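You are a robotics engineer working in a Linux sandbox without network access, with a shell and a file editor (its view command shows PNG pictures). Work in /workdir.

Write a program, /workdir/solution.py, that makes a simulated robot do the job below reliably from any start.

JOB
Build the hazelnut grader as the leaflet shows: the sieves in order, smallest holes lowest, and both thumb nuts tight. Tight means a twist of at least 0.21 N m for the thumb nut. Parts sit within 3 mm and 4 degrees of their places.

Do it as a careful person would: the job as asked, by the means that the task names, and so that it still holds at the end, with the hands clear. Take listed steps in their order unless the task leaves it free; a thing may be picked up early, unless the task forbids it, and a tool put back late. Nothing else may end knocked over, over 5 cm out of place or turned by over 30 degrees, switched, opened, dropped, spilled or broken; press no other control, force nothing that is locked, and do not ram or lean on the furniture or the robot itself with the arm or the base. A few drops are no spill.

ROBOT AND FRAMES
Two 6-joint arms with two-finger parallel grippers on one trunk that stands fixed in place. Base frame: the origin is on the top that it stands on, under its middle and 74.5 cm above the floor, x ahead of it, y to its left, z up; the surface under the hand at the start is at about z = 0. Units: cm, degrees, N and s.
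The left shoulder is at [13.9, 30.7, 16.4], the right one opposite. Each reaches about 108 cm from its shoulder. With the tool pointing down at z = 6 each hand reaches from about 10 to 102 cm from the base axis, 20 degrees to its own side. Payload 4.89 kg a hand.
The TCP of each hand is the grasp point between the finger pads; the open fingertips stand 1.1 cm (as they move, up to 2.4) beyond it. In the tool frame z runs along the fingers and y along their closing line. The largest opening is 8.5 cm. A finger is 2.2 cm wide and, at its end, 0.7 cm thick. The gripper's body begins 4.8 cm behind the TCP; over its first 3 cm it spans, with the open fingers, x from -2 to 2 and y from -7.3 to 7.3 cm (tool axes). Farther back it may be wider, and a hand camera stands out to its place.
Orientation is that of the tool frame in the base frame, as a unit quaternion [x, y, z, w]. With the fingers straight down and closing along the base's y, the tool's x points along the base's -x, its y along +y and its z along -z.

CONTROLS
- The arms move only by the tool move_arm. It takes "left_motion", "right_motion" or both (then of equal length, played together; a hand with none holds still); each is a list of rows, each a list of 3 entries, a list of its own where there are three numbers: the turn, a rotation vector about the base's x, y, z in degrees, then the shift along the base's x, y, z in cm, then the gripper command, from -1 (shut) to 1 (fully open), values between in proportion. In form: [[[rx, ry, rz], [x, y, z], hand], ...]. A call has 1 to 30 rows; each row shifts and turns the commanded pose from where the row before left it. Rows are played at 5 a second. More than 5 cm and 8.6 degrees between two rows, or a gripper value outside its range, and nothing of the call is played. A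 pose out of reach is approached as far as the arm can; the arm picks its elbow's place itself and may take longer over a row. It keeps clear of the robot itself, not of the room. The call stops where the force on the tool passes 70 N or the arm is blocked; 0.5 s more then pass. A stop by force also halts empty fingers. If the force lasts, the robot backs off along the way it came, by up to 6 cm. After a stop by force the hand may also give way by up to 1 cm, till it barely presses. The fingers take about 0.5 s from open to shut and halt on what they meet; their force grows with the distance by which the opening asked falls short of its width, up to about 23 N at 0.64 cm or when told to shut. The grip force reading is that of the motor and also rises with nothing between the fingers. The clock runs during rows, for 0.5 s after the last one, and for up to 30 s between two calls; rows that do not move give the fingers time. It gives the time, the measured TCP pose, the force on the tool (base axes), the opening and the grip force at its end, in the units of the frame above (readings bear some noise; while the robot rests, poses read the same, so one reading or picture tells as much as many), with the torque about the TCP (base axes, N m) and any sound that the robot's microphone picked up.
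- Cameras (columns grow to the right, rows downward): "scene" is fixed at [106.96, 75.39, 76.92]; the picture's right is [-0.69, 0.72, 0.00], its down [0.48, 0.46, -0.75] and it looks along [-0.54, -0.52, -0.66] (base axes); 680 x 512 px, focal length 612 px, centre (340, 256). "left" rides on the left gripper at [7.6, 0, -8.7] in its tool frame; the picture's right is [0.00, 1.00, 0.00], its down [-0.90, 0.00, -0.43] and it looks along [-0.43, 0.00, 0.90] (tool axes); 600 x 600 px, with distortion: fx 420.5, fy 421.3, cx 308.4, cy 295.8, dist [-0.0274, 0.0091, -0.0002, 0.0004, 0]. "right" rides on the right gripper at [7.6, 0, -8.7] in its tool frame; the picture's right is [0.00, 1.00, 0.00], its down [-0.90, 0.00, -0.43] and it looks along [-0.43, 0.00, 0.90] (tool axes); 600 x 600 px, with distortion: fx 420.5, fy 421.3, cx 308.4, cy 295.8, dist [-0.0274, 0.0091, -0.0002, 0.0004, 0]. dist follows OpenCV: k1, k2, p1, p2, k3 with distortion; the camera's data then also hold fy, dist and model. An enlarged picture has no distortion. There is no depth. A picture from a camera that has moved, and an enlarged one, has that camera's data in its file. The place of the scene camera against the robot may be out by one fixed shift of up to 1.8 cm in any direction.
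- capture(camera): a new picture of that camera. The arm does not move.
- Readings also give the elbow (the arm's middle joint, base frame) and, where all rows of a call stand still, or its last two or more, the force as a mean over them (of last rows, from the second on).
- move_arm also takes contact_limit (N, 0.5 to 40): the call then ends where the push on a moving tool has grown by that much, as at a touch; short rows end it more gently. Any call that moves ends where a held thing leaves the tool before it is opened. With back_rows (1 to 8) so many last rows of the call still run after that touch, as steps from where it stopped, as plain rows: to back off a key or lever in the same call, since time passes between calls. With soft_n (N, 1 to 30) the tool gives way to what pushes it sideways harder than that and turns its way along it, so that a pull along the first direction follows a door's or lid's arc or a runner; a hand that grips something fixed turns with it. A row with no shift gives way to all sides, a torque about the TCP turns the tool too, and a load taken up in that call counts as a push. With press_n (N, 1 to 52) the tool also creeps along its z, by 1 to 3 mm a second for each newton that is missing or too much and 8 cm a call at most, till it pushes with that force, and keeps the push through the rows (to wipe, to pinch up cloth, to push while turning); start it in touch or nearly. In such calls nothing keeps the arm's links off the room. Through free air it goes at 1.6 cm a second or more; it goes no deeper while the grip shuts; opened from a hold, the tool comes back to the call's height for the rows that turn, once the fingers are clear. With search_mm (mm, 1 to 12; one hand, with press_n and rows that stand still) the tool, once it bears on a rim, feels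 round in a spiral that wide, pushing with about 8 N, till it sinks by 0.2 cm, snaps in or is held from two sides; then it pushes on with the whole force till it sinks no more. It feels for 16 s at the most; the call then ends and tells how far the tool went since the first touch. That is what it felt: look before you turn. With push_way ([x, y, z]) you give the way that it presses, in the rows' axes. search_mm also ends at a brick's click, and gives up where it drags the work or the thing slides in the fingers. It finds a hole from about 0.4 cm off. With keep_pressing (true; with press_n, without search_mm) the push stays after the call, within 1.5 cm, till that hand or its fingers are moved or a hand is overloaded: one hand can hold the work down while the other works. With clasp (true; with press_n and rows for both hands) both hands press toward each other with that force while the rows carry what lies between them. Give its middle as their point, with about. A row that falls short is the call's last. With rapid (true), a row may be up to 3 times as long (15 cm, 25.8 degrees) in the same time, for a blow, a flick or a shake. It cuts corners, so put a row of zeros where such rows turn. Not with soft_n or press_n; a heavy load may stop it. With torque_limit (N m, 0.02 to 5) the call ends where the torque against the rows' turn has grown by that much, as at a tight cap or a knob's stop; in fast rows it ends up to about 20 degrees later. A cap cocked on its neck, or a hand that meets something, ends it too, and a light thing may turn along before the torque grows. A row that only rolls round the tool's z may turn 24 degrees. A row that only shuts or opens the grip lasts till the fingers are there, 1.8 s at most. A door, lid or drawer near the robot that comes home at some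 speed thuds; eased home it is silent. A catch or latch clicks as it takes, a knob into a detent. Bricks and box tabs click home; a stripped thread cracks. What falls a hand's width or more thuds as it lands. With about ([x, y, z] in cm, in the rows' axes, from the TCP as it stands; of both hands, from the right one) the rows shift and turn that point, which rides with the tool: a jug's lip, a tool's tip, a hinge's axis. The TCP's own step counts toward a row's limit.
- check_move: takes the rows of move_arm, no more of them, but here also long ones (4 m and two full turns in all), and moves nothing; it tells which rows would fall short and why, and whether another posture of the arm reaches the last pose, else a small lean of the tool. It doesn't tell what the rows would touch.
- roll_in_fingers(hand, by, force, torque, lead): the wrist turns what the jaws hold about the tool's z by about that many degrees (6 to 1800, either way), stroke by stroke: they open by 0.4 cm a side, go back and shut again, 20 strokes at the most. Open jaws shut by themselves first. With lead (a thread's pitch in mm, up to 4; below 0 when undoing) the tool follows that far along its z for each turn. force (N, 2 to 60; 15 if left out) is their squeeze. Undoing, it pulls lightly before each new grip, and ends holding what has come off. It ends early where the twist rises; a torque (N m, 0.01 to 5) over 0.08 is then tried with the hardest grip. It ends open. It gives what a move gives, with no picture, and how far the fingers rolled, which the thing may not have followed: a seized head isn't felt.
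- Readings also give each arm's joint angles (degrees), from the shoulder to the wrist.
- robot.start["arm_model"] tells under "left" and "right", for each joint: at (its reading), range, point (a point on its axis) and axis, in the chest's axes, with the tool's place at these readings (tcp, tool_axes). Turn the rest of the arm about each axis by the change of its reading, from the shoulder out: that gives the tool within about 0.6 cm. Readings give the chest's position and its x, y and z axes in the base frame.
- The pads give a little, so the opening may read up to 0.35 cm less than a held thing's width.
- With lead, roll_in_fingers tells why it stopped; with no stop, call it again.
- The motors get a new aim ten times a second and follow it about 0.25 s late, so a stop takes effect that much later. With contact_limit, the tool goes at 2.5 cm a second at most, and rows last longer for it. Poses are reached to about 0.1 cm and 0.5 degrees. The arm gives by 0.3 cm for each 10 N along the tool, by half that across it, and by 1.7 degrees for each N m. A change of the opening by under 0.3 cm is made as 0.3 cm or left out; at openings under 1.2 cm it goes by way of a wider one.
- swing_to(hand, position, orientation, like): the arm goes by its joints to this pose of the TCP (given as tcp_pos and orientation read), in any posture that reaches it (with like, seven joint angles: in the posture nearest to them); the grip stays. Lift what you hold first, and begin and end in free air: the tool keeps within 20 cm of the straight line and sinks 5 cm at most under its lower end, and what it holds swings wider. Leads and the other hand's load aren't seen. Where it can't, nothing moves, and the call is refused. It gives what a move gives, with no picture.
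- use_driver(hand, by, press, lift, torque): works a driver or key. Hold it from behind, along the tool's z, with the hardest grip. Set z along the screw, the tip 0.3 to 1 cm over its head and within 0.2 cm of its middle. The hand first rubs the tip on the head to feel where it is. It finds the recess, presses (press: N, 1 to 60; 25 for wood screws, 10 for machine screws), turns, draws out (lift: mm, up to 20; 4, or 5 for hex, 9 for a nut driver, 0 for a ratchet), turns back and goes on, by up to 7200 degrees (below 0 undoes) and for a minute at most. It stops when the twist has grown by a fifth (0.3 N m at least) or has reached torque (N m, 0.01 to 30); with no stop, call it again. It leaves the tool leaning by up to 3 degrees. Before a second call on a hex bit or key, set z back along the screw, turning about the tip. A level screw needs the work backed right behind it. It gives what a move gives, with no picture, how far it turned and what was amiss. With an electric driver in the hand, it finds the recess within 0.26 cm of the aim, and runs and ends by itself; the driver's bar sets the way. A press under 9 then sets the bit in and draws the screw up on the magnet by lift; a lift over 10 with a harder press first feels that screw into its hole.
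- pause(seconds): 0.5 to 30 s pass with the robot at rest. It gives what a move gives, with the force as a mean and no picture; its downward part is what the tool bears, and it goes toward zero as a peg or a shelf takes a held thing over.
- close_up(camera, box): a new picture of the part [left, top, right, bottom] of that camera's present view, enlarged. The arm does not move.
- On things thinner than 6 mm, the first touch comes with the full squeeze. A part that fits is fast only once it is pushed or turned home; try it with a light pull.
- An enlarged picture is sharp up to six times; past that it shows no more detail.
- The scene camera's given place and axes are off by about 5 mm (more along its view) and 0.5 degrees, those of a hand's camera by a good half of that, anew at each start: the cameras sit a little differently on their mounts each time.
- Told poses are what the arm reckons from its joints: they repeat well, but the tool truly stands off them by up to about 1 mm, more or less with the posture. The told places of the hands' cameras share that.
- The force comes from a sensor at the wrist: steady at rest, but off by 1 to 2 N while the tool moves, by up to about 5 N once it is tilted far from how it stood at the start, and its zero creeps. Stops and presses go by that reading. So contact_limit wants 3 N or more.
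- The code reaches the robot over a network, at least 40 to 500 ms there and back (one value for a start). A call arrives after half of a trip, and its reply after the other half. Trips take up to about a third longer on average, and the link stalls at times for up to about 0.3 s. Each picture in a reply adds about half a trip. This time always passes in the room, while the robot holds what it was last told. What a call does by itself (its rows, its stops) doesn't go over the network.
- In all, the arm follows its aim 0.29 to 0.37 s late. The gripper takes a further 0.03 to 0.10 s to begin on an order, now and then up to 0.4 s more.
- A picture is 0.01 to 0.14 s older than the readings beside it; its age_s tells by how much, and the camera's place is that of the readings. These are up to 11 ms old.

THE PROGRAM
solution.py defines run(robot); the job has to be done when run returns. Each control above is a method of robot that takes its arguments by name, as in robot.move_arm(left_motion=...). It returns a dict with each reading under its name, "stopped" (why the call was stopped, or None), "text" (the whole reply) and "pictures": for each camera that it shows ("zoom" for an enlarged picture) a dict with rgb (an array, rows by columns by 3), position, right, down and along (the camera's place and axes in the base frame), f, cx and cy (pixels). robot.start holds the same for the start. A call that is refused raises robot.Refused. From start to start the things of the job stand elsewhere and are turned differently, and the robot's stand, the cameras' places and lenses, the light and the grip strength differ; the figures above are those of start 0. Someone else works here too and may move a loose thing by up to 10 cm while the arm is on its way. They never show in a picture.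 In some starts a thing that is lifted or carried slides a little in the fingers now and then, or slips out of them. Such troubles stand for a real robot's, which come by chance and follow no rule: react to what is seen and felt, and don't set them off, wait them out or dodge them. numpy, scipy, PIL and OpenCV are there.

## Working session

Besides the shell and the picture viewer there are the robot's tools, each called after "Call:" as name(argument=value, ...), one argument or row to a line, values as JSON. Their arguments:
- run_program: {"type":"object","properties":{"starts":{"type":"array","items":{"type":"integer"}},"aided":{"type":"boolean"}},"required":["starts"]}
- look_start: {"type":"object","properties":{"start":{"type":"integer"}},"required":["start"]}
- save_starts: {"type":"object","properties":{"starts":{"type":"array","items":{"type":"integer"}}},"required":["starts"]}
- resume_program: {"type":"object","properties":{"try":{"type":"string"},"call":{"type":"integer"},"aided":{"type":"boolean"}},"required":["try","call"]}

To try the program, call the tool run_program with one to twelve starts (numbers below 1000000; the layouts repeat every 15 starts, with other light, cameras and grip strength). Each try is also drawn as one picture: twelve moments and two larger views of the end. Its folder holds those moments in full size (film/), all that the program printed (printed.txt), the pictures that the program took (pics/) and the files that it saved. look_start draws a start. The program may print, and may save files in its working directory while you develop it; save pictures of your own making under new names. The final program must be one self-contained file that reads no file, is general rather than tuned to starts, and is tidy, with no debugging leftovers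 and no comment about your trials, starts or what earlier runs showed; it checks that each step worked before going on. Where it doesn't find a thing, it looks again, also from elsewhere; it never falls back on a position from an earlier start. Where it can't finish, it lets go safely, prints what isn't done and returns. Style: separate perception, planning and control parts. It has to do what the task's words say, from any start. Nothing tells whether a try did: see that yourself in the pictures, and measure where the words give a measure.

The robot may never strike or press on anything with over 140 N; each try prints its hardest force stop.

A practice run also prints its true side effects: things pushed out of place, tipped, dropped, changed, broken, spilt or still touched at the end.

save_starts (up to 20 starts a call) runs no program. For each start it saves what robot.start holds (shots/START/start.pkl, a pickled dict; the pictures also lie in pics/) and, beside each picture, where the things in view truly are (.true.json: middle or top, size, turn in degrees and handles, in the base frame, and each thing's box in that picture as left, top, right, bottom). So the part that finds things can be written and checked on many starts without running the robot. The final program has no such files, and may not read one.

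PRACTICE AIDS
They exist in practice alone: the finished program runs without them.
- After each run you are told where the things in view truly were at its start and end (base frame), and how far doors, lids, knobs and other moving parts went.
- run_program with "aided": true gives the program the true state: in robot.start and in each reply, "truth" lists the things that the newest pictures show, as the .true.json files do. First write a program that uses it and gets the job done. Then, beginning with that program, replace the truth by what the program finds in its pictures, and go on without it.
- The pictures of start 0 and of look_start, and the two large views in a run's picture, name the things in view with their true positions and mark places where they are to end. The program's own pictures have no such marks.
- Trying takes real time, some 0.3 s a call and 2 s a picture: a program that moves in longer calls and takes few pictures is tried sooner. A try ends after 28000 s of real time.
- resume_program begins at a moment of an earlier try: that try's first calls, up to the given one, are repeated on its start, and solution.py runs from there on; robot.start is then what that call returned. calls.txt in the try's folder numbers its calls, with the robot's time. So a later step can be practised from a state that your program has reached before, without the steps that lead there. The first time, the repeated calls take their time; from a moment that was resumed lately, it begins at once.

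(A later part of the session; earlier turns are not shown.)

Call:
run_program(
  starts=[100,101,102,103,104,105,106,107,108,109],
)

```text
start 100: the program ran to its end; ended at 1607 s after 590 calls; force stops 0; side effects: none; picture: runs/023_start100/film.png
truly, at the start (base frame, cm): sieve stand middle [50.6, 15.4, 13.0], turned 93.0 degrees; catch pan middle [61.3, -5.1, 2.3], turned 84.0 degrees; sieve middle [39.4, -3.0, 2.3], turned 84.0 degrees; sieve middle [50.9, 33.5, 2.3], turned 90.0 degrees; sieve middle [59.1, -27.0, 2.3], turned 84.0 degrees; sieve middle [37.9, 47.0, 2.3], turned 90.0 degrees; sieve middle [37.2, -24.9, 2.3], turned 84.0 degrees; sieve middle [49.2, -15.0, 2.3], turned 84.0 degrees; sieve middle [50.9, 47.0, 2.3], turned 90.0 degrees; sieve lid middle [37.9, 33.5, 2.2], turned 90.0 degrees; clamp bar middle [42.9, 58.0, 1.3], turned -180.0 degrees; rubber buffer middle [56.4, 58.0, 1.4], turned 90.0 degrees; washer middle [62.9, 46.5, 1.7], turned 90.0 degrees; rubber buffer middle [62.4, 58.0, 1.4], turned 90.0 degrees; washer middle [62.9, 51.0, 1.7], turned 90.0 degrees; thumb nut middle [61.9, 31.5, 1.5], turned 90.0 degrees
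truly, at the end (base frame, cm): sieve stand middle [50.5, 15.4, 13.0], turned 93.0 degrees; catch pan middle [50.5, 15.4, 3.1], turned 11.0 degrees; sieve middle [50.5, 15.4, 5.3], turned 92.0 degrees; sieve middle [50.5, 15.3, 7.5], turned 92.0 degrees; sieve middle [50.5, 15.4, 9.7], turned 93.0 degrees; sieve middle [50.6, 15.4, 11.9], turned 93.0 degrees; sieve middle [50.5, 15.5, 14.1], turned 93.0 degrees; sieve middle [50.5, 15.4, 16.3], turned 93.0 degrees; sieve middle [50.5, 15.4, 18.5], turned 93.0 degrees; sieve lid middle [50.4, 15.3, 20.6], turned 63.0 degrees; clamp bar middle [50.6, 15.4, 22.6], turned 92.0 degrees; rubber buffer middle [50.9, 7.5, 23.6], turned 92.0 degrees; washer middle [50.1, 23.1, 24.2], turned 92.0 degrees; rubber buffer middle [50.1, 23.1, 23.6], turned 93.0 degrees; thumb nut middle [50.2, 23.2, 25.0], turned 78.0 degrees; thumb nut middle [50.9, 7.6, 25.0], turned 76.0 degrees
Setback: the sieve is no longer under the fingers.
Setback: a thumb nut is not tight on its washer.
== end call 590 t 1607.4

start 101: the program ran to its end; ended at 1875 s after 613 calls; force stops 0; side effects: none; picture: runs/023_start101/film.png
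truly, at the start (base frame, cm): sieve stand middle [47.2, 15.6, 13.0], turned 91.0 degrees; catch pan middle [59.6, -4.0, 2.3], turned 87.0 degrees; sieve middle [37.6, -3.0, 2.3], turned 87.0 degrees; sieve middle [50.9, 33.5, 2.3], turned 90.0 degrees; sieve middle [58.6, -26.0, 2.3], turned 87.0 degrees; sieve middle [37.9, 47.0, 2.3], turned 90.0 degrees; sieve middle [36.6, -25.0, 2.3], turned 87.0 degrees; sieve middle [48.1, -14.5, 2.3], turned 87.0 degrees; sieve middle [50.9, 47.0, 2.3], turned 90.0 degrees; sieve lid middle [37.9, 33.5, 2.2], turned 90.0 degrees; clamp bar middle [42.9, 58.0, 1.3], turned -180.0 degrees; rubber buffer middle [56.4, 58.0, 1.4], turned 90.0 degrees; washer middle [62.9, 46.5, 1.7], turned 90.0 degrees; rubber buffer middle [62.4, 58.0, 1.4], turned 90.0 degrees; washer middle [62.9, 51.0, 1.7], turned 90.0 degrees; thumb nut middle [61.9, 31.5, 1.5], turned 90.0 degrees
truly, at the end (base frame, cm): sieve stand middle [47.2, 15.6, 13.0], turned 91.0 degrees; catch pan middle [47.2, 15.6, 3.1], turned 15.0 degrees; sieve middle [47.2, 15.7, 5.3], turned 91.0 degrees; sieve middle [47.2, 15.7, 7.5], turned 91.0 degrees; sieve middle [47.3, 15.6, 9.7], turned 91.0 degrees; sieve middle [47.3, 15.6, 11.9], turned 92.0 degrees; sieve middle [47.2, 15.6, 14.1], turned 91.0 degrees; sieve middle [47.2, 15.6, 16.3], turned 92.0 degrees; sieve middle [47.1, 15.6, 18.5], turned 92.0 degrees; sieve lid middle [47.1, 15.6, 20.6], turned 62.0 degrees; clamp bar middle [47.2, 15.5, 22.6], turned 91.0 degrees; rubber buffer middle [47.4, 7.8, 23.6], turned 92.0 degrees; rubber buffer middle [47.0, 23.3, 23.6], turned 89.0 degrees; thumb nut middle [47.0, 23.4, 25.0], turned 74.0 degrees; thumb nut middle [47.4, 7.8, 25.0], turned 74.0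 degrees; purple t-shirt middle [28.4, 69.5, 3.9], its own corners (two of the hem, then the upper outer ends) [[20.1, 73.9, 0.6], [37.4, 75.6, 1.5], [33.9, 71.9, 1.6], [26.1, 68.5, 0.5]], the middle of its top edge [39.0, 64.1, 0.6], 18% lying open
Setback: the catch pan slipped out of the fingers.
Setback: the sieve slipped out of the fingers.
Setback: the sieve slipped out of the fingers.
== end call 613 t 1875.1

start 102: the program ran to its end; ended at 1401 s after 525 calls; force stops 0; side effects: none; picture: runs/023_start102/film.png
truly, at the start (base frame, cm): sieve stand middle [45.9, 15.5, 13.0], turned 90.0 degrees; catch pan middle [58.0, -4.2, 2.3], turned 92.0 degrees; sieve middle [36.0, -5.0, 2.3], turned 92.0 degrees; sieve middle [50.9, 33.5, 2.3], turned 90.0 degrees; sieve middle [58.8, -26.2, 2.3], turned 92.0 degrees; sieve middle [37.9, 47.0, 2.3], turned 90.0 degrees; sieve middle [36.8, -27.0, 2.3], turned 92.0 degrees; sieve middle [47.4, -15.6, 2.3], turned 92.0 degrees; sieve middle [50.9, 47.0, 2.3], turned 90.0 degrees; sieve lid middle [37.9, 33.5, 2.2], turned 90.0 degrees; clamp bar middle [42.9, 58.0, 1.3], turned -180.0 degrees; rubber buffer middle [56.4, 58.0, 1.4], turned 90.0 degrees; washer middle [62.9, 46.5, 1.7], turned 90.0 degrees; rubber buffer middle [62.4, 58.0, 1.4], turned 90.0 degrees; washer middle [62.9, 51.0, 1.7], turned 90.0 degrees; thumb nut middle [61.9, 31.5, 1.5], turned 90.0 degrees
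truly, at the end (base frame, cm): sieve stand middle [45.8, 15.5, 13.0], turned 90.0 degrees; catch pan middle [45.8, 15.5, 3.1], turned 18.0 degrees; sieve middle [45.8, 15.5, 5.3], turned 90.0 degrees; sieve middle [45.8, 15.5, 7.5], turned 90.0 degrees; sieve middle [45.8, 15.5, 9.7], turned 90.0 degrees; sieve middle [45.8, 15.4, 11.9], turned 90.0 degrees; sieve middle [45.8, 15.5, 14.1], turned 90.0 degrees; sieve middle [45.7, 15.5, 16.3], turned 90.0 degrees; sieve middle [45.7, 15.6, 18.5], turned 90.0 degrees; sieve lid middle [45.7, 15.5, 20.6], turned 60.0 degrees; clamp bar middle [45.8, 15.6, 22.6], turned 90.0 degrees; rubber buffer middle [45.8, 7.7, 23.6], turned 90.0 degrees; rubber buffer middle [45.8, 23.3, 23.6], turned 90.0 degrees; thumb nut middle [45.8, 23.3, 25.0], turned 70.0 degrees; thumb nut middle [45.8, 7.7, 25.0], turned 74.0 degrees; purple t-shirt middle [28.4, 69.5, 3.9], its own corners (two of the hem, then the upper outer ends) [[20.1, 73.9, 0.6], [37.4, 75.6, 1.5], [33.9, 71.9, 1.6], [26.1, 68.5, 0.5]], the middle of its top edge [39.0, 64.1, 0.6], 18% lying open
== end call 525 t 1401.0

start 103: the program ran to its end; ended at 1494 s after 525 calls; force stops 0; side effects: none; picture: runs/023_start103/film.png
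truly, at the start (base frame, cm): sieve stand middle [45.9, 15.5, 13.0], turned 90.0 degrees; catch pan middle [58.9, -5.4, 2.3], turned 89.0 degrees; sieve middle [36.9, -5.1, 2.3], turned 89.0 degrees; sieve middle [50.9, 33.5, 2.3], turned 90.0 degrees; sieve middle [58.5, -27.4, 2.3], turned 89.0 degrees; sieve middle [37.9, 47.0, 2.3], turned 90.0 degrees; sieve middle [36.5, -27.1, 2.3], turned 89.0 degrees; sieve middle [47.7, -16.3, 2.3], turned 89.0 degrees; sieve middle [50.9, 47.0, 2.3], turned 90.0 degrees; sieve lid middle [37.9, 33.5, 2.2], turned 90.0 degrees; clamp bar middle [42.9, 58.0, 1.3], turned -180.0 degrees; rubber buffer middle [56.4, 58.0, 1.4], turned 90.0 degrees; washer middle [62.9, 46.5, 1.7], turned 90.0 degrees; rubber buffer middle [62.4, 58.0, 1.4], turned 90.0 degrees; washer middle [62.9, 51.0, 1.7], turned 90.0 degrees; thumb nut middle [61.9, 31.5, 1.5], turned 90.0 degrees
truly, at the end (base frame, cm): sieve stand middle [45.8, 15.5, 13.0], turned 90.0 degrees; catch pan middle [45.8, 15.6, 3.1], turned 164.0 degrees; sieve middle [45.8, 15.6, 5.3], turned 90.0 degrees; sieve middle [45.8, 15.5, 7.5], turned 90.0 degrees; sieve middle [45.8, 15.5, 9.7], turned 90.0 degrees; sieve middle [45.8, 15.4, 11.9], turned 90.0 degrees; sieve middle [45.8, 15.5, 14.1], turned 90.0 degrees; sieve middle [45.8, 15.5, 16.3], turned 90.0 degrees; sieve middle [45.8, 15.5, 18.5], turned 90.0 degrees; sieve lid middle [45.8, 15.4, 20.6], turned 120.0 degrees; clamp bar middle [45.8, 15.5, 22.6], turned -90.0 degrees; rubber buffer middle [45.8, 7.7, 23.6], turned 90.0 degrees; washer middle [45.7, 23.3, 24.2], turned 94.0 degrees; rubber buffer middle [45.8, 23.3, 23.6], turned 90.0 degrees; washer middle [45.8, 7.7, 24.2], turned 90.0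 degrees; thumb nut middle [45.8, 23.3, 25.0], turned 68.0 degrees
== end call 525 t 1494.2

start 104: the program ran to its end; ended at 1731 s after 638 calls; force stops 0; side effects: none; picture: runs/023_start104/film.png
truly, at the start (base frame, cm): sieve stand middle [45.9, 15.5, 13.0], turned 90.0 degrees; catch pan middle [59.5, -4.9, 2.3], turned 86.0 degrees; sieve middle [37.6, -3.4, 2.3], turned 86.0 degrees; sieve middle [50.9, 33.5, 2.3], turned 90.0 degrees; sieve middle [58.1, -26.8, 2.3], turned 86.0 degrees; sieve middle [37.9, 47.0, 2.3], turned 90.0 degrees; sieve middle [36.2, -25.4, 2.3], turned 86.0 degrees; sieve middle [47.8, -15.1, 2.3], turned 86.0 degrees; sieve middle [50.9, 47.0, 2.3], turned 90.0 degrees; sieve lid middle [37.9, 33.5, 2.2], turned 90.0 degrees; clamp bar middle [42.9, 58.0, 1.3], turned -180.0 degrees; rubber buffer middle [56.4, 58.0, 1.4], turned 90.0 degrees; washer middle [62.9, 46.5, 1.7], turned 90.0 degrees; rubber buffer middle [62.4, 58.0, 1.4], turned 90.0 degrees; washer middle [62.9, 51.0, 1.7], turned 90.0 degrees; thumb nut middle [61.9, 31.5, 1.5], turned 90.0 degrees
truly, at the end (base frame, cm): sieve stand middle [45.8, 15.5, 13.0], turned 89.0 degrees; catch pan middle [45.9, 15.4, 3.1], turned 10.0 degrees; sieve middle [45.8, 15.4, 5.3], turned 89.0 degrees; sieve middle [45.9, 15.5, 7.5], turned 89.0 degrees; sieve middle [45.8, 15.5, 9.7], turned 90.0 degrees; sieve middle [45.8, 15.4, 11.9], turned 89.0 degrees; sieve middle [45.8, 15.5, 14.1], turned 89.0 degrees; sieve middle [45.8, 15.4, 16.3], turned 89.0 degrees; sieve middle [45.8, 15.4, 18.5], turned 89.0 degrees; sieve lid middle [45.8, 15.4, 20.6], turned 120.0 degrees; clamp bar middle [45.9, 15.4, 22.6], turned 90.0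 degrees; rubber buffer middle [45.8, 7.6, 23.6], turned 89.0 degrees; washer middle [45.9, 23.2, 24.2], turned 90.0 degrees; rubber buffer middle [46.0, 23.2, 23.6], turned 90.0 degrees; thumb nut middle [61.9, 31.5, 1.5], turned 90.0 degrees; thumb nut middle [45.8, 7.7, 25.0], turned 74.0 degrees
Setback: a thumb nut is not tight on its washer.
Setback: a thumb nut is not tight on its washer.
Setback: a thumb nut is not tight on its washer.
Setback: a thumb nut is not tight on its washer.
Setback: a thumb nut is not tight on its washer.
== x call 638 t 1729.9

start 105: the program ran to its end; ended at 1356 s after 530 calls; force stops 0; side effects: none; picture: runs/023_start105/film.png
truly, at the start (base frame, cm): sieve stand middle [45.9, 15.5, 13.0], turned 90.0 degrees; catch pan middle [60.4, -4.4, 2.3], turned 92.0 degrees; sieve middle [38.4, -5.2, 2.3], turned 92.0 degrees; sieve middle [50.9, 33.5, 2.3], turned 90.0 degrees; sieve middle [61.2, -26.4, 2.3], turned 92.0 degrees; sieve middle [37.9, 47.0, 2.3], turned 90.0 degrees; sieve middle [39.2, -27.2, 2.3], turned 92.0 degrees; sieve middle [49.8, -15.8, 2.3], turned 92.0 degrees; sieve middle [50.9, 47.0, 2.3], turned 90.0 degrees; sieve lid middle [37.9, 33.5, 2.2], turned 90.0 degrees; clamp bar middle [42.9, 58.0, 1.3], turned -180.0 degrees; rubber buffer middle [56.4, 58.0, 1.4], turned 90.0 degrees; washer middle [62.9, 46.5, 1.7], turned 90.0 degrees; rubber buffer middle [62.4, 58.0, 1.4], turned 90.0 degrees; washer middle [62.9, 51.0, 1.7], turned 90.0 degrees; thumb nut middle [61.9, 31.5, 1.5], turned 90.0 degrees
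truly, at the end (base frame, cm): sieve stand middle [45.8, 15.5, 13.0], turned 90.0 degrees; catch pan middle [45.9, 15.5, 3.1], turned 167.0 degrees; sieve middle [45.8, 15.5, 5.3], turned 90.0 degrees; sieve middle [45.8, 15.5, 7.5], turned 90.0 degrees; sieve middle [45.7, 15.5, 9.7], turned 90.0 degrees; sieve middle [45.7, 15.6, 11.9], turned 90.0 degrees; sieve middle [45.8, 15.6, 14.1], turned 90.0 degrees; sieve middle [45.8, 15.6, 16.3], turned 90.0 degrees; sieve middle [45.8, 15.5, 18.5], turned 90.0 degrees; sieve lid middle [45.8, 15.5, 20.6], turned 120.0 degrees; clamp bar middle [45.8, 15.4, 22.6], turned -90.0 degrees; rubber buffer middle [45.8, 23.3, 23.6], turned 90.0 degrees; washer middle [45.8, 7.7, 24.2], turned 89.0 degrees; rubber buffer middle [45.9, 7.7, 23.6], turned 90.0 degrees; washer middle [45.8, 23.3, 24.2], turned 90.0 degrees; thumb nut middle [45.8, 23.3, 25.0], turned 68.0 degrees
== end call 530 t 1356.1

start 106: the program ran to its end; ended at 1799 s after 629 calls; force stops 0; side effects: none; picture: runs/023_start106/film.png
truly, at the start (base frame, cm): sieve stand middle [47.5, 15.4, 13.0], turned 87.0 degrees; catch pan middle [60.5, -4.2, 2.3], turned 89.0 degrees; sieve middle [38.5, -3.7, 2.3], turned 89.0 degrees; sieve middle [50.9, 33.5, 2.3], turned 90.0 degrees; sieve middle [59.9, -26.2, 2.3], turned 89.0 degrees; sieve middle [37.9, 47.0, 2.3], turned 90.0 degrees; sieve middle [37.9, -25.7, 2.3], turned 89.0 degrees; sieve middle [49.2, -15.0, 2.3], turned 89.0 degrees; sieve middle [50.9, 47.0, 2.3], turned 90.0 degrees; sieve lid middle [37.9, 33.5, 2.2], turned 90.0 degrees; clamp bar middle [42.9, 58.0, 1.3], turned -180.0 degrees; rubber buffer middle [56.4, 58.0, 1.4], turned 90.0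 degrees; washer middle [62.9, 46.5, 1.7], turned 90.0 degrees; rubber buffer middle [62.4, 58.0, 1.4], turned 90.0 degrees; washer middle [62.9, 51.0, 1.7], turned 90.0 degrees; thumb nut middle [61.9, 31.5, 1.5], turned 90.0 degrees
truly, at the end (base frame, cm): sieve stand middle [47.5, 15.4, 13.0], turned 87.0 degrees; catch pan middle [47.4, 15.4, 3.1], turned 161.0 degrees; sieve middle [47.4, 15.5, 5.3], turned 87.0 degrees; sieve middle [47.5, 15.4, 7.5], turned 87.0 degrees; sieve middle [47.5, 15.4, 9.7], turned 87.0 degrees; sieve middle [47.5, 15.3, 11.9], turned 87.0 degrees; sieve middle [47.5, 15.4, 14.1], turned 87.0 degrees; sieve middle [47.5, 15.3, 16.3], turned 87.0 degrees; sieve middle [47.6, 15.4, 18.5], turned 87.0 degrees; sieve lid middle [47.5, 15.4, 20.6], turned 117.0 degrees; clamp bar middle [47.5, 15.3, 22.6], turned -93.0 degrees; rubber buffer middle [47.0, 7.6, 23.6], turned 87.0 degrees; rubber buffer middle [47.9, 23.1, 23.6], turned 89.0 degrees; thumb nut middle [47.0, 7.6, 25.0], turned 71.0 degrees; thumb nut middle [47.9, 23.2, 25.0], turned 72.0 degrees; purple t-shirt middle [28.4, 69.5, 3.9], its own corners (two of the hem, then the upper outer ends) [[20.1, 73.9, 0.6], [37.4, 75.6, 1.5], [33.9, 71.9, 1.6], [26.1, 68.5, 0.5]], the middle of its top edge [39.0, 64.1, 0.6], 18% lying open
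Setback: a thumb nut is not tight on its washer.
Setback: a thumb nut is not tight on its washer.
Setback: a thumb nut is not tight on its washer.
== end call 629 t 1799.3

start 107: the program ran to its end; ended at 1657 s after 631 calls; force stops 0; side effects: none; picture: runs/023_start107/film.png
truly, at the start (base frame, cm): sieve stand middle [47.1, 15.2, 13.0], turned 89.0 degrees; catch pan middle [61.0, -2.7, 2.3], turned 90.0 degrees; sieve middle [39.0, -2.6, 2.3], turned 90.0 degrees; sieve middle [50.9, 33.5, 2.3], turned 90.0 degrees; sieve middle [61.0, -24.7, 2.3], turned 90.0 degrees; sieve middle [37.9, 47.0, 2.3], turned 90.0 degrees; sieve middle [39.0, -24.6, 2.3], turned 90.0 degrees; sieve middle [50.0, -13.6, 2.3], turned 90.0 degrees; sieve middle [50.9, 47.0, 2.3], turned 90.0 degrees; sieve lid middle [37.9, 33.5, 2.2], turned 90.0 degrees; clamp bar middle [42.9, 58.0, 1.3], turned -180.0 degrees; rubber buffer middle [56.4, 58.0, 1.4], turned 90.0 degrees; washer middle [62.9, 46.5, 1.7], turned 90.0 degrees; rubber buffer middle [62.4, 58.0, 1.4], turned 90.0 degrees; washer middle [62.9, 51.0, 1.7], turned 90.0 degrees; thumb nut middle [61.9, 31.5, 1.5], turned 90.0 degrees
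truly, at the end (base frame, cm): sieve stand middle [47.0, 15.2, 13.0], turned 89.0 degrees; catch pan middle [47.1, 15.2, 3.1], turned 162.0 degrees; sieve middle [47.1, 15.2, 5.3], turned 88.0 degrees; sieve middle [47.0, 15.2, 7.5], turned 89.0 degrees; sieve middle [47.0, 15.2, 9.7], turned 89.0 degrees; sieve middle [47.1, 15.2, 11.9], turned 89.0 degrees; sieve middle [47.1, 15.2, 14.1], turned 89.0 degrees; sieve middle [47.0, 15.1, 16.3], turned 89.0 degrees; sieve middle [47.0, 15.1, 18.5], turned 89.0 degrees; sieve lid middle [47.0, 15.1, 20.6], turned 119.0 degrees; clamp bar middle [47.1, 15.1, 22.6], turned -91.0 degrees; rubber buffer middle [46.9, 7.4, 23.6], turned 88.0 degrees; washer middle [47.1, 22.9, 24.2], turned 89.0 degrees; rubber buffer middle [47.2, 22.9, 23.6], turned 88.0 degrees; thumb nut middle [61.9, 31.5, 1.5], turned 90.0 degrees; thumb nut middle [46.9, 7.4, 25.0], turned 72.0 degrees
Setback: a thumb nut is not tight on its washer.
Setback: a thumb nut is not tight on its washer.
Setback: a thumb nut is not tight on its washer.
Setback: a thumb nut is not tight on its washer.
Setback: a thumb nut is not tight on its washer.
== x call 631 t 1657.0

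start 108: the program ran to its end; ended at 1894 s after 627 calls; force stops 0; side effects: none; picture: runs/023_start108/film.png
truly, at the start (base frame, cm): sieve stand middle [46.4, 15.3, 13.0], turned 88.0 degrees; catch pan middle [60.8, -4.8, 2.3], turned 92.0 degrees; sieve middle [38.9, -5.4, 2.3], turned 92.0 degrees; sieve middle [50.9, 33.5, 2.3], turned 90.0 degrees; sieve middle [61.5, -26.8, 2.3], turned 92.0 degrees; sieve middle [37.9, 47.0, 2.3], turned 90.0 degrees; sieve middle [39.5, -27.4, 2.3], turned 92.0 degrees; sieve middle [50.2, -16.1, 2.3], turned 92.0 degrees; sieve middle [50.9, 47.0, 2.3], turned 90.0 degrees; sieve lid middle [37.9, 33.5, 2.2], turned 90.0 degrees; clamp bar middle [42.9, 58.0, 1.3], turned -180.0 degrees; rubber buffer middle [56.4, 58.0, 1.4], turned 90.0 degrees; washer middle [62.9, 46.5, 1.7], turned 90.0 degrees; rubber buffer middle [62.4, 58.0, 1.4], turned 90.0 degrees; washer middle [62.9, 51.0, 1.7], turned 90.0 degrees; thumb nut middle [61.9, 31.5, 1.5], turned 90.0 degrees
truly, at the end (base frame, cm): sieve stand middle [46.3, 15.4, 13.0], turned 88.0 degrees; catch pan middle [46.3, 15.4, 3.1], turned 164.0 degrees; sieve middle [46.3, 15.4, 5.3], turned 88.0 degrees; sieve middle [46.3, 15.3, 7.5], turned 88.0 degrees; sieve middle [46.4, 15.4, 9.7], turned 88.0 degrees; sieve middle [46.3, 15.3, 11.9], turned 88.0 degrees; sieve middle [46.3, 15.4, 14.1], turned 88.0 degrees; sieve middle [46.3, 15.4, 16.3], turned 88.0 degrees; sieve middle [46.3, 15.3, 18.5], turned 88.0 degrees; sieve lid middle [46.3, 15.3, 20.6], turned 121.0 degrees; clamp bar middle [46.3, 15.3, 22.6], turned -92.0 degrees; rubber buffer middle [46.0, 7.6, 23.6], turned 83.0 degrees; rubber buffer middle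 [46.6, 23.1, 23.6], turned 86.0 degrees; thumb nut middle [46.5, 23.2, 25.0], turned 71.0 degrees; thumb nut middle [46.0, 7.6, 25.0], turned 74.0 degrees; purple t-shirt middle [28.4, 69.5, 3.9], its own corners (two of the hem, then the upper outer ends) [[20.1, 73.9, 0.6], [37.4, 75.6, 1.5], [33.9, 71.9, 1.6], [26.1, 68.5, 0.5]], the middle of its top edge [39.0, 64.1, 0.6], 18% lying open
Setback: the sieve slipped out of the fingers.
Setback: a thumb nut is not tight on its washer.
Setback: a thumb nut is not tight on its washer.
== end call 627 t 1894.0

start 109: the program ran to its end; ended at 1540 s after 800 calls; force stops 0; side effects: none; picture: runs/023_start109/film.png
truly, at the start (base frame, cm): sieve stand middle [45.9, 15.4, 13.0], turned 89.0 degrees; catch pan middle [58.2, -2.5, 2.3], turned 89.0 degrees; sieve middle [36.2, -2.2, 2.3], turned 89.0 degrees; sieve middle [50.9, 33.5, 2.3], turned 90.0 degrees; sieve middle [58.0, -24.5, 2.3], turned 89.0 degrees; sieve middle [37.9, 47.0, 2.3], turned 90.0 degrees; sieve middle [36.0, -24.2, 2.3], turned 89.0 degrees; sieve middle [47.1, -13.3, 2.3], turned 89.0 degrees; sieve middle [50.9, 47.0, 2.3], turned 90.0 degrees; sieve lid middle [37.9, 33.5, 2.2], turned 90.0 degrees; clamp bar middle [42.9, 58.0, 1.3], turned -180.0 degrees; rubber buffer middle [56.4, 58.0, 1.4], turned 90.0 degrees; washer middle [62.9, 46.5, 1.7], turned 90.0 degrees; rubber buffer middle [62.4, 58.0, 1.4], turned 90.0 degrees; washer middle [62.9, 51.0, 1.7], turned 90.0 degrees; thumb nut middle [61.9, 31.5, 1.5], turned 90.0 degrees
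truly, at the end (base frame, cm): sieve stand middle [45.9, 15.4, 13.0], turned 89.0 degrees; catch pan middle [45.9, 15.4, 3.1], turned 12.0 degrees; sieve middle [45.9, 15.4, 5.3], turned 89.0 degrees; sieve middle [45.9, 15.3, 7.5], turned 89.0 degrees; sieve middle [45.9, 15.4, 9.7], turned 89.0 degrees; sieve middle [45.8, 15.4, 11.9], turned 89.0 degrees; sieve middle [45.9, 15.5, 14.1], turned 89.0 degrees; sieve middle [45.8, 15.4, 16.3], turned 89.0 degrees; sieve middle [45.8, 15.4, 18.5], turned 89.0 degrees; sieve lid middle [45.8, 15.4, 20.6], turned 119.0 degrees; clamp bar middle [45.9, 15.5, 22.6], turned -91.0 degrees; rubber buffer middle [45.8, 7.7, 23.6], turned 89.0 degrees; washer middle [62.9, 46.5, 1.7], turned 90.0 degrees; rubber buffer middle [46.9, 23.2, 24.0], turned 89.0 degrees; washer middle [62.9, 51.0, 1.7], turned 90.0 degrees; thumb nut middle [61.9, 31.5, 1.5], turned 90.0 degrees
Setback: the sieve is no longer under the fingers.
Setback: the rubber buffer slipped out of the fingers.
Setback: the rubber buffer is not in its place.
Setback: a rubber buffer is nowhere to be seen.
Setback: a rubber buffer is nowhere to be seen.
Setback: a rubber buffer is nowhere to be seen.
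== x call 800 t 1528.8
```

```bash
cd /workdir && for s in 100 101 102 103 104 105 106 107 108; do echo "== $s"; grep -E "screw|tight|== 1[56]" runs/023_start$s/log.txt | cut -c1-170; done
```

```text
== 100
   screw 1080.0 None [50.95  7.61 27.38]
   screw 1080.0 None [50.92  7.57 27.03]
   screw 20.0 the twist at the wrist rose to the torque asked for [50.86  7.61 27.1 ]
   screw 46.0 the twist at the wrist rose to the torque asked for [50.97  7.56 27.04]
   screw 60.0 None [50.86  7.59 27.01]
   screw 30.0 None [50.96  7.54 26.99]
Setback: a thumb nut is not tight on its washer.
   screw 0.0 the twist at the wrist rose to the torque asked for [50.95  7.58 27.08]
   screw 8.0 the twist at the wrist rose to the torque asked for [51.01  7.6  27.06]
   screw 9.0 the twist at the wrist rose to the torque asked for [50.99  7.6  27.09]
   screw 8.0 the twist at the wrist rose to the torque asked for [50.96  7.6  27.11]
== 15 call 522 t 1314.0
   screw 1080.0 None [50.21 23.12 27.6 ]
   screw 1080.0 None [50.18 23.13 27.19]
   screw 9.0 the twist at the wrist rose to the torque asked for [50.19 23.15 27.16]
   screw 9.0 the twist at the wrist rose to the torque asked for [50.18 23.15 27.15]
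   screw 19.0 the twist at the wrist rose to the torque asked for [50.18 23.15 27.16]
   screw 16.0 the twist at the wrist rose to the torque asked for [50.17 23.16 27.15]
== 16 call 587 t 1599.5
== 101
   screw 1080.0 None [47.51  7.84 27.42]
   screw 1080.0 None [47.51  7.78 27.11]
   screw 19.0 the twist at the wrist rose to the torque asked for [47.52  7.76 27.11]
   screw 60.0 None [47.45  7.82 27.11]
   screw 0.0 the twist at the wrist rose to the torque asked for [47.51  7.82 27.09]
   screw 0.0 the twist at the wrist rose to the torque asked for [47.47  7.81 27.11]
== 15 call 549 t 1559.3
   screw 1060.0 None [47.1  23.44 27.39]
   screw 1060.0 None [47.05 23.43 27.07]
   screw 61.0 the twist at the wrist rose to the torque asked for [47.05 23.44 27.1 ]
   screw 0.0 the twist at the wrist rose to the torque asked for [47.11 23.4  27.07]
   screw 60.0 None [47.02 23.43 27.04]
   screw 0.0 the twist at the wrist rose to the torque asked for [47.1  23.43 27.05]
== 16 call 610 t 1865.4
== 102
   screw 1080.0 None [45.88  7.67 27.31]
   screw 1080.0 None [45.85  7.69 26.89]
   screw 20.0 the twist at the wrist rose to the torque asked for [45.8   7.67 26.94]
   screw 28.0 the twist at the wrist rose to the torque asked for [45.84  7.64 26.95]
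   screw 0.0 the twist at the wrist rose to the torque asked for [45.77  7.64 26.95]
   screw 0.0 the twist at the wrist rose to the torque asked for [45.8   7.64 26.96]
== 15 call 457 t 1104.6
   screw 1060.0 None [45.92 23.29 27.3 ]
   screw 1060.0 None [45.82 23.26 26.82]
   screw 38.0 the twist at the wrist rose to the torque asked for [45.88 23.3  26.71]
   screw 33.0 the twist at the wrist rose to the torque asked for [45.85 23.3  26.68]
   screw 37.0 the twist at the wrist rose to the torque asked for [45.85 23.31 26.64]
   screw 0.0 the twist at the wrist rose to the torque asked for [45.85 23.31 26.64]
== 16 call 522 t 1392.8
== 103
   screw 1080.0 None [45.82  7.64 27.48]
   screw 1080.0 None [45.84  7.65 27.16]
   screw 0.0 the twist at the wrist rose to the torque asked for [45.91  7.64 27.17]
   screw 29.0 the twist at the wrist rose to the torque asked for [45.89  7.65 27.2 ]
   screw 40.0 the twist at the wrist rose to the torque asked for [45.82  7.61 27.22]
   screw 0.0 the twist at the wrist rose to the torque asked for [45.87  7.67 27.22]
== 15 call 461 t 1194.3
   screw 1060.0 None [45.76 23.27 27.31]
   screw 1060.0 None [45.88 23.21 26.94]
   screw 38.0 the twist at the wrist rose to the torque asked for [45.82 23.28 26.85]
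   screw 34.0 the twist at the wrist rose to the torque asked for [45.8  23.29 26.78]
   screw 0.0 the twist at the wrist rose to the torque asked for [45.79 23.28 26.69]
   screw 0.0 the twist at the wrist rose to the torque asked for [45.77 23.29 26.67]
== 16 call 522 t 1485.3
== 104
   screw 1080.0 None [45.85  7.71 27.44]
   screw 1080.0 None [45.8   7.69 27.08]
   screw 19.0 the twist at the wrist rose to the torque asked for [45.94  7.67 27.13]
   screw 47.0 the twist at the wrist rose to the torque asked for [45.91  7.68 27.13]
   screw 60.0 None [45.9   7.65 27.14]
   screw 30.0 None [45.87  7.71 27.15]
Setback: a thumb nut is not tight on its washer.
   screw 51.0 the twist at the wrist rose to the torque asked for [45.82  7.67 27.1 ]
   screw 60.0 None [45.81  7.65 27.07]
   screw 60.0 None [45.87  7.71 27.04]
   screw 30.0 None [45.77  7.67 27.09]
Setback: a thumb nut is not tight on its washer.
   screw 45.0 the twist at the wrist rose to the torque asked for [45.79  7.65 26.99]
   screw 60.0 None [45.81  7.65 26.96]
   screw 60.0 None [45.79  7.67 26.91]
   screw 30.0 None [45.8   7.67 26.95]
Setback: a thumb nut is not tight on its washer.
   screw 51.0 the twist at the wrist rose to the torque asked for [45.82  7.69 26.97]
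   screw 60.0 None [45.82  7.6  26.98]
   screw 60.0 None [45.79  7.67 26.91]
   screw 30.0 None [45.78  7.67 26.9 ]
Setback: a thumb nut is not tight on its washer.
   screw 51.0 the twist at the wrist rose to the torque asked for [45.68  7.69 26.92]
   screw 60.0 None [45.77  7.68 26.89]
   screw 60.0 None [45.78  7.7  26.89]
   screw 30.0 None [45.75  7.71 26.91]
Setback: a thumb nut is not tight on its washer.
   screw 35.0 the twist at the wrist rose to the torque asked for [45.74  7.65 27.1 ]
   screw 60.0 None [45.74  7.65 27.06]
   screw 60.0 None [45.73  7.65 27.05]
   screw 30.0 None [45.73  7.65 27.03]
    self.tighten(arm, step, frame)
  File "solution.py", line 1691, in tighten
    raise Setback("a thumb nut is not tight on its washer")
<run_path>.Setback: a thumb nut is not tight on its washer
== 105
   screw 1080.0 None [45.76  7.68 27.45]
   screw 1080.0 None [45.79  7.68 27.05]
   screw 20.0 the twist at the wrist rose to the torque asked for [45.78  7.67 27.1 ]
   screw 21.0 the twist at the wrist rose to the torque asked for [45.78  7.66 27.1 ]
   screw 0.0 the twist at the wrist rose to the torque asked for [45.77  7.68 27.09]
   screw 0.0 the twist at the wrist rose to the torque asked for [45.76  7.7  27.12]
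== 15 call 466 t 1080.5
   screw 1060.0 None [45.75 23.29 27.4 ]
   screw 1060.0 None [45.78 23.25 27.13]
   screw 39.0 the twist at the wrist rose to the torque asked for [45.71 23.27 27.11]
   screw 0.0 the twist at the wrist rose to the torque asked for [45.64 23.3  27.1 ]
   screw 39.0 the twist at the wrist rose to the torque asked for [45.69 23.32 27.07]
   screw 0.0 the twist at the wrist rose to the torque asked for [45.67 23.31 27.06]
== 16 call 527 t 1348.3
== 106
   screw 1070.0 None [47.09  7.6  27.47]
   screw 1070.0 None [47.07  7.58 27.1 ]
   screw 34.0 the twist at the wrist rose to the torque asked for [47.02  7.59 27.11]
   screw 46.0 the twist at the wrist rose to the torque asked for [47.    7.62 27.09]
   screw 60.0 None [47.03  7.58 27.06]
   screw 30.0 None [46.94  7.62 27.06]
Setback: a thumb nut is not tight on its washer.
   screw 51.0 the twist at the wrist rose to the torque asked for [46.96  7.61 26.99]
   screw 60.0 None [46.94  7.63 26.99]
   screw 60.0 None [46.99  7.6  26.97]
   screw 30.0 None [46.93  7.63 26.95]
Setback: a thumb nut is not tight on its washer.
   screw 8.0 the twist at the wrist rose to the torque asked for [46.98  7.54 27.02]
   screw 8.0 the twist at the wrist rose to the torque asked for [46.98  7.54 27.02]
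   screw 8.0 the twist at the wrist rose to the torque asked for [46.98  7.54 27.03]
   screw 8.0 the twist at the wrist rose to the torque asked for [46.97  7.54 27.04]
== 15 call 526 t 1388.8
   screw 1060.0 None [47.83 23.17 27.45]
   screw 1060.0 None [47.8  23.22 27.08]
   screw 61.0 the twist at the wrist rose to the torque asked for [47.81 23.18 27.02]
   screw 46.0 the twist at the wrist rose to the torque asked for [47.84 23.16 27.03]
   screw 60.0 None [47.82 23.17 27.  ]
   screw 30.0 None [47.81 23.19 26.98]
Setback: a thumb nut is not tight on its washer.
   screw 34.0 the twist at the wrist rose to the torque asked for [47.77 23.18 26.97]
   screw 60.0 None [47.84 23.14 26.92]
   screw 60.0 None [47.77 23.24 26.9 ]
   screw 0.0 the twist at the wrist rose to the torque asked for [47.76 23.17 26.95]
== 16 call 626 t 1790.7
== 107
   screw 1080.0 None [46.98  7.33 27.39]
   screw 1080.0 None [46.96  7.36 27.  ]
   screw 19.0 the twist at the wrist rose to the torque asked for [46.97  7.34 26.98]
   screw 60.0 None [47.04  7.21 26.97]
   screw 60.0 None [47.02  7.4  26.94]
   screw 30.0 None [46.98  7.31 26.94]
Setback: a thumb nut is not tight on its washer.
   screw 234.0 the twist at the wrist rose to the torque asked for [46.93  7.38 26.97]
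   screw 60.0 None [46.87  7.35 26.93]
   screw 60.0 None [46.93  7.26 26.88]
   screw 30.0 None [47.07  7.39 26.92]
Setback: a thumb nut is not tight on its washer.
   screw 222.0 the twist at the wrist rose to the torque asked for [46.87  7.37 27.02]
   screw 60.0 None [46.86  7.36 26.96]
   screw 60.0 None [46.86  7.37 26.93]
   screw 30.0 None [46.87  7.32 26.97]
Setback: a thumb nut is not tight on its washer.
   screw 44.0 the twist at the wrist rose to the torque asked for [46.94  7.35 27.13]
   screw 60.0 None [46.88  7.34 27.12]
   screw 60.0 None [46.82  7.38 27.12]
   screw 30.0 None [46.75  7.39 27.13]
Setback: a thumb nut is not tight on its washer.
   screw 414.0 the twist at the wrist rose to the torque asked for [46.87  7.31 26.75]
   screw 60.0 None [46.86  7.3  26.7 ]
   screw 60.0 None [46.87  7.33 26.66]
   screw 30.0 None [46.87  7.33 26.7 ]
Setback: a thumb nut is not tight on its washer.
   screw 45.0 the twist at the wrist rose to the torque asked for [46.85  7.34 27.03]
   screw 60.0 None [46.83  7.32 27.01]
   screw 60.0 None [46.8   7.33 26.96]
   screw 30.0 None [46.78  7.32 26.93]
    self.tighten(arm, step, frame)
  File "solution.py", line 1691, in tighten
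    raise Setback("a thumb nut is not tight on its washer")
<run_path>.Setback: a thumb nut is not tight on its washer
== 108
   screw 1080.0 None [46.07  7.52 27.33]
   screw 1080.0 None [46.09  7.53 26.96]
   screw 40.0 the twist at the wrist rose to the torque asked for [46.14  7.56 26.96]
   screw 45.0 the twist at the wrist rose to the torque asked for [46.09  7.46 26.96]
   screw 60.0 None [46.02  7.53 26.95]
   screw 0.0 the twist at the wrist rose to the torque asked for [46.11  7.54 26.98]
== 15 call 495 t 1378.3
   screw 1060.0 None [46.63 23.1  27.38]
   screw 1060.0 None [46.62 23.13 27.04]
   screw 78.0 the twist at the wrist rose to the torque asked for [46.57 23.14 27.08]
   screw 60.0 None [46.61 23.14 27.02]
   screw 60.0 None [46.63 22.97 27.03]
   screw 30.0 None [46.77 23.15 27.05]
Setback: a thumb nut is not tight on its washer.
   screw 43.0 the twist at the wrist rose to the torque asked for [46.57 23.12 26.97]
   screw 60.0 None [46.58 23.13 26.95]
   screw 60.0 None [46.57 23.12 26.93]
   screw 30.0 None [46.56 23.13 26.91]
Setback: a thumb nut is not tight on its washer.
   screw 7.0 the twist at the wrist rose to the torque asked for [46.44 23.15 27.  ]
   screw 7.0 the twist at the wrist rose to the torque asked for [46.51 23.15 27.02]
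   screw 7.0 the twist at the wrist rose to the torque asked for [46.58 23.18 27.01]
   screw 7.0 the twist at the wrist rose to the torque asked for [46.59 23.16 27.03]
== 16 call 624 t 1884.5
```

```bash
cd /workdir && tail -45 runs/023_start109/log.txt | cut -c1-170
```

```text
   placed [-0.02  0.09 -0.19] 0.6 0.81
== 10 call 294 t 698.9
   down [ 0.04  0.02 -0.07] 0.3 True True
   placed [ 0.    0.   -0.03] 0.7 0.74
== 11 call 334 t 791.4
   stop 347 move_arm stopped in row 4 (left hand): the held thing left the tool; the commanded pose is now the 
Setback: the rubber buffer slipped out of the fingers.
   over [-0.64  0.49  0.46] 1.5 0.18 0.55
   down [ 0.16 -0.03  3.27] 7.1 True True
   down [ 0.18 -0.    3.18] 6.4 True True
   down [0.11 0.02 3.16] 6.4 True True
   down [ 0.03 -0.03  3.22] 10.3 True True
   down [0.19 0.02 2.68] 5.0 True True
   down [-0.01 -0.05  2.5 ] 0.2 True True
   down [-0.03  0.03  2.02] 1.2 True True
   placed [-0.92  0.4   0.46] 1.1 0.24
Setback: the rubber buffer is not in its place.
   over [ 0.68 -0.11  0.36] 5.5 0.21 0.55
Setback: a rubber buffer is nowhere to be seen.
   over [ 0.62 -0.16  0.5 ] 2.8 0.2 0.55
Setback: a rubber buffer is nowhere to be seen.
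   over [-0.71 -0.41  1.64] 1.7 0.2 0.55
Setback: a rubber buffer is nowhere to be seen.
   over [ 0.7  -0.11  0.32] 2.2 0.2 0.55
; _mark(b, rec, len(b.done))
    ~~~~~~~~~^^
  File "solution.py", line 1724, in advance
    self.retry(lambda resumed: self.do_step(self.to_do[0], resumed))
    ~~~~~~~~~~^^^^^^^^^^^^^^^^^^^^^^^^^^^^^^^^^^^^^^^^^^^^^^^^^^^^^^
  File "solution.py", line 1710, in retry
    return action(attempt > 0)
  File "solution.py", line 1724, in <lambda>
    self.retry(lambda resumed: self.do_step(self.to_do[0], resumed))
                               ~~~~~~~~~~~~^^^^^^^^^^^^^^^^^^^^^^^^
  File "solution.py", line 1697, in do_step
    arm, frame = self.install(step, self.next_part(step))
                                    ~~~~~~~~~~~~~~^^^^^^
  File "solution.py", line 1530, in next_part
    self.survey(step.kind)
    ~~~~~~~~~~~^^^^^^^^^^^
  File "solution.py", line 1350, in survey
    raise Setback(f"a {kind.name} is nowhere to be seen")
<run_path>.Setback: a rubber buffer is nowhere to be seen

== x call 800 t 1528.8
```

```bash
cd /workdir && for s in 100 101 102 103 104 105 106 107 108 109; do echo $s $(stat -c %y runs/023_start$s/state_0.pkl | cut -c12-19) $(stat -c %y runs/023_start$s/log.txt | cut -c12-19) $(stat -c %y runs/023_start$s/film.png | cut -c12-19); done; ls -la --time-style=full-iso runs/023_start102 | head -40; uptime; ps aux --sort=-%cpu | head -5
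```

```text
100 07:44:28 09:24:33 00:00:00
101 07:44:47 09:31:28 00:00:00
102 07:44:37 09:12:52 00:00:00
103 07:44:15 09:15:35 00:00:00
104 07:44:25 09:27:04 00:00:00
105 07:44:04 09:10:04 00:00:00
106 07:44:42 09:33:40 00:00:00
107 07:44:57 09:26:05 00:00:00
108 07:44:16 09:34:03 00:00:00
109 07:44:50 09:02:05 00:00:00
total 80968
drwxr-xr-x  4 agent agent     4096 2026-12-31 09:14:22.038920570 +0000 .
drwxr-xr-x 76 agent agent     4096 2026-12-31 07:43:02.338720292 +0000 ..
-rw-r--r--  1 agent agent    11037 1970-01-01 00:00:00.000000000 +0000 calls.txt
drwxr-xr-x  2 agent agent     4096 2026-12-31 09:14:21.846920563 +0000 film
-rw-r--r--  1 agent agent  1390946 1970-01-01 00:00:00.000000000 +0000 film.png
-rw-r--r--  1 agent agent     2662 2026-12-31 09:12:52.718401469 +0000 log.txt
drwxr-xr-x  2 agent agent    16384 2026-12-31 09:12:34.809524957 +0000 pics
-rw-r--r--  1 agent agent       25 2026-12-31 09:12:52.718401469 +0000 printed.txt
-rw-r--r--  1 agent agent 81300927 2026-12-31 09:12:52.714917306 +0000 rec.pkl
-rw-r--r--  1 agent agent    89824 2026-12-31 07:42:45.492955635 +0000 solution.py
-rw-r--r--  1 agent agent     2287 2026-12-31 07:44:37.064662005 +0000 state_0.pkl
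-rw-r--r--  1 agent agent     3763 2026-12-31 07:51:31.943920156 +0000 state_1.pkl
-rw-r--r--  1 agent agent     2751 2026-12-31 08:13:09.782311369 +0000 state_10.pkl
-rw-r--r--  1 agent agent     3699 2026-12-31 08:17:41.382042510 +0000 state_11.pkl
-rw-r--r--  1 agent agent     3502 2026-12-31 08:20:58.435957435 +0000 state_12.pkl
-rw-r--r--  1 agent agent     3480 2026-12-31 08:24:03.285093117 +0000 state_13.pkl
-rw-r--r--  1 agent agent     3451 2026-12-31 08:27:07.121980180 +0000 state_14.pkl
-rw-r--r--  1 agent agent     3267 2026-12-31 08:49:56.652986839 +0000 state_15.pkl
-rw-r--r--  1 agent agent     3073 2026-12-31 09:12:36.742889042 +0000 state_16.pkl
-rw-r--r--  1 agent agent     3719 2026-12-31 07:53:11.387320029 +0000 state_2.pkl
-rw-r--r--  1 agent agent     3591 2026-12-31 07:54:58.458625947 +0000 state_3.pkl
-rw-r--r--  1 agent agent     3462 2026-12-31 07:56:51.959684902 +0000 state_4.pkl
-rw-r--r--  1 agent agent     3333 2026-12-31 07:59:27.502341861 +0000 state_5.pkl
-rw-r--r--  1 agent agent     3204 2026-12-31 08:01:54.762761681 +0000 state_6.pkl
-rw-r--r--  1 agent agent     3075 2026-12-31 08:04:15.346766819 +0000 state_7.pkl
-rw-r--r--  1 agent agent     2939 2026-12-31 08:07:00.994772873 +0000 state_8.pkl
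-rw-r--r--  1 agent agent     2751 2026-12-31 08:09:23.533921844 +0000 state_9.pkl
-rw-r--r--  1 agent agent     3073 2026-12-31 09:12:52.718401469 +0000 state_end.pkl
 11:43:18 up 1 day, 58 min,  0 users,  load average: 0.07, 0.02, 0.00
USER       PID %CPU %MEM    VSZ   RSS TTY      STAT START   TIME COMMAND
agent    10403  4.1  0.0   5968  3160 ?        S    11:43   0:00 bash /dev/fd/3
root         1  0.3  0.3  66144 14020 ?        S<Ll Dec30   5:40 /process_api --firecracker-init --addr 0.0.0.0:2024 --max-ws-buffer-size 32768 --block-local-connections --log-vsock-port 5002 --control-vsock-port 5001 --listen-vsock-port 2024 --tcp-readiness-only --auth-required
root     10265  0.0  0.0      0     0 ?        I    11:42   0:00 [kworker/1:0-events]
```

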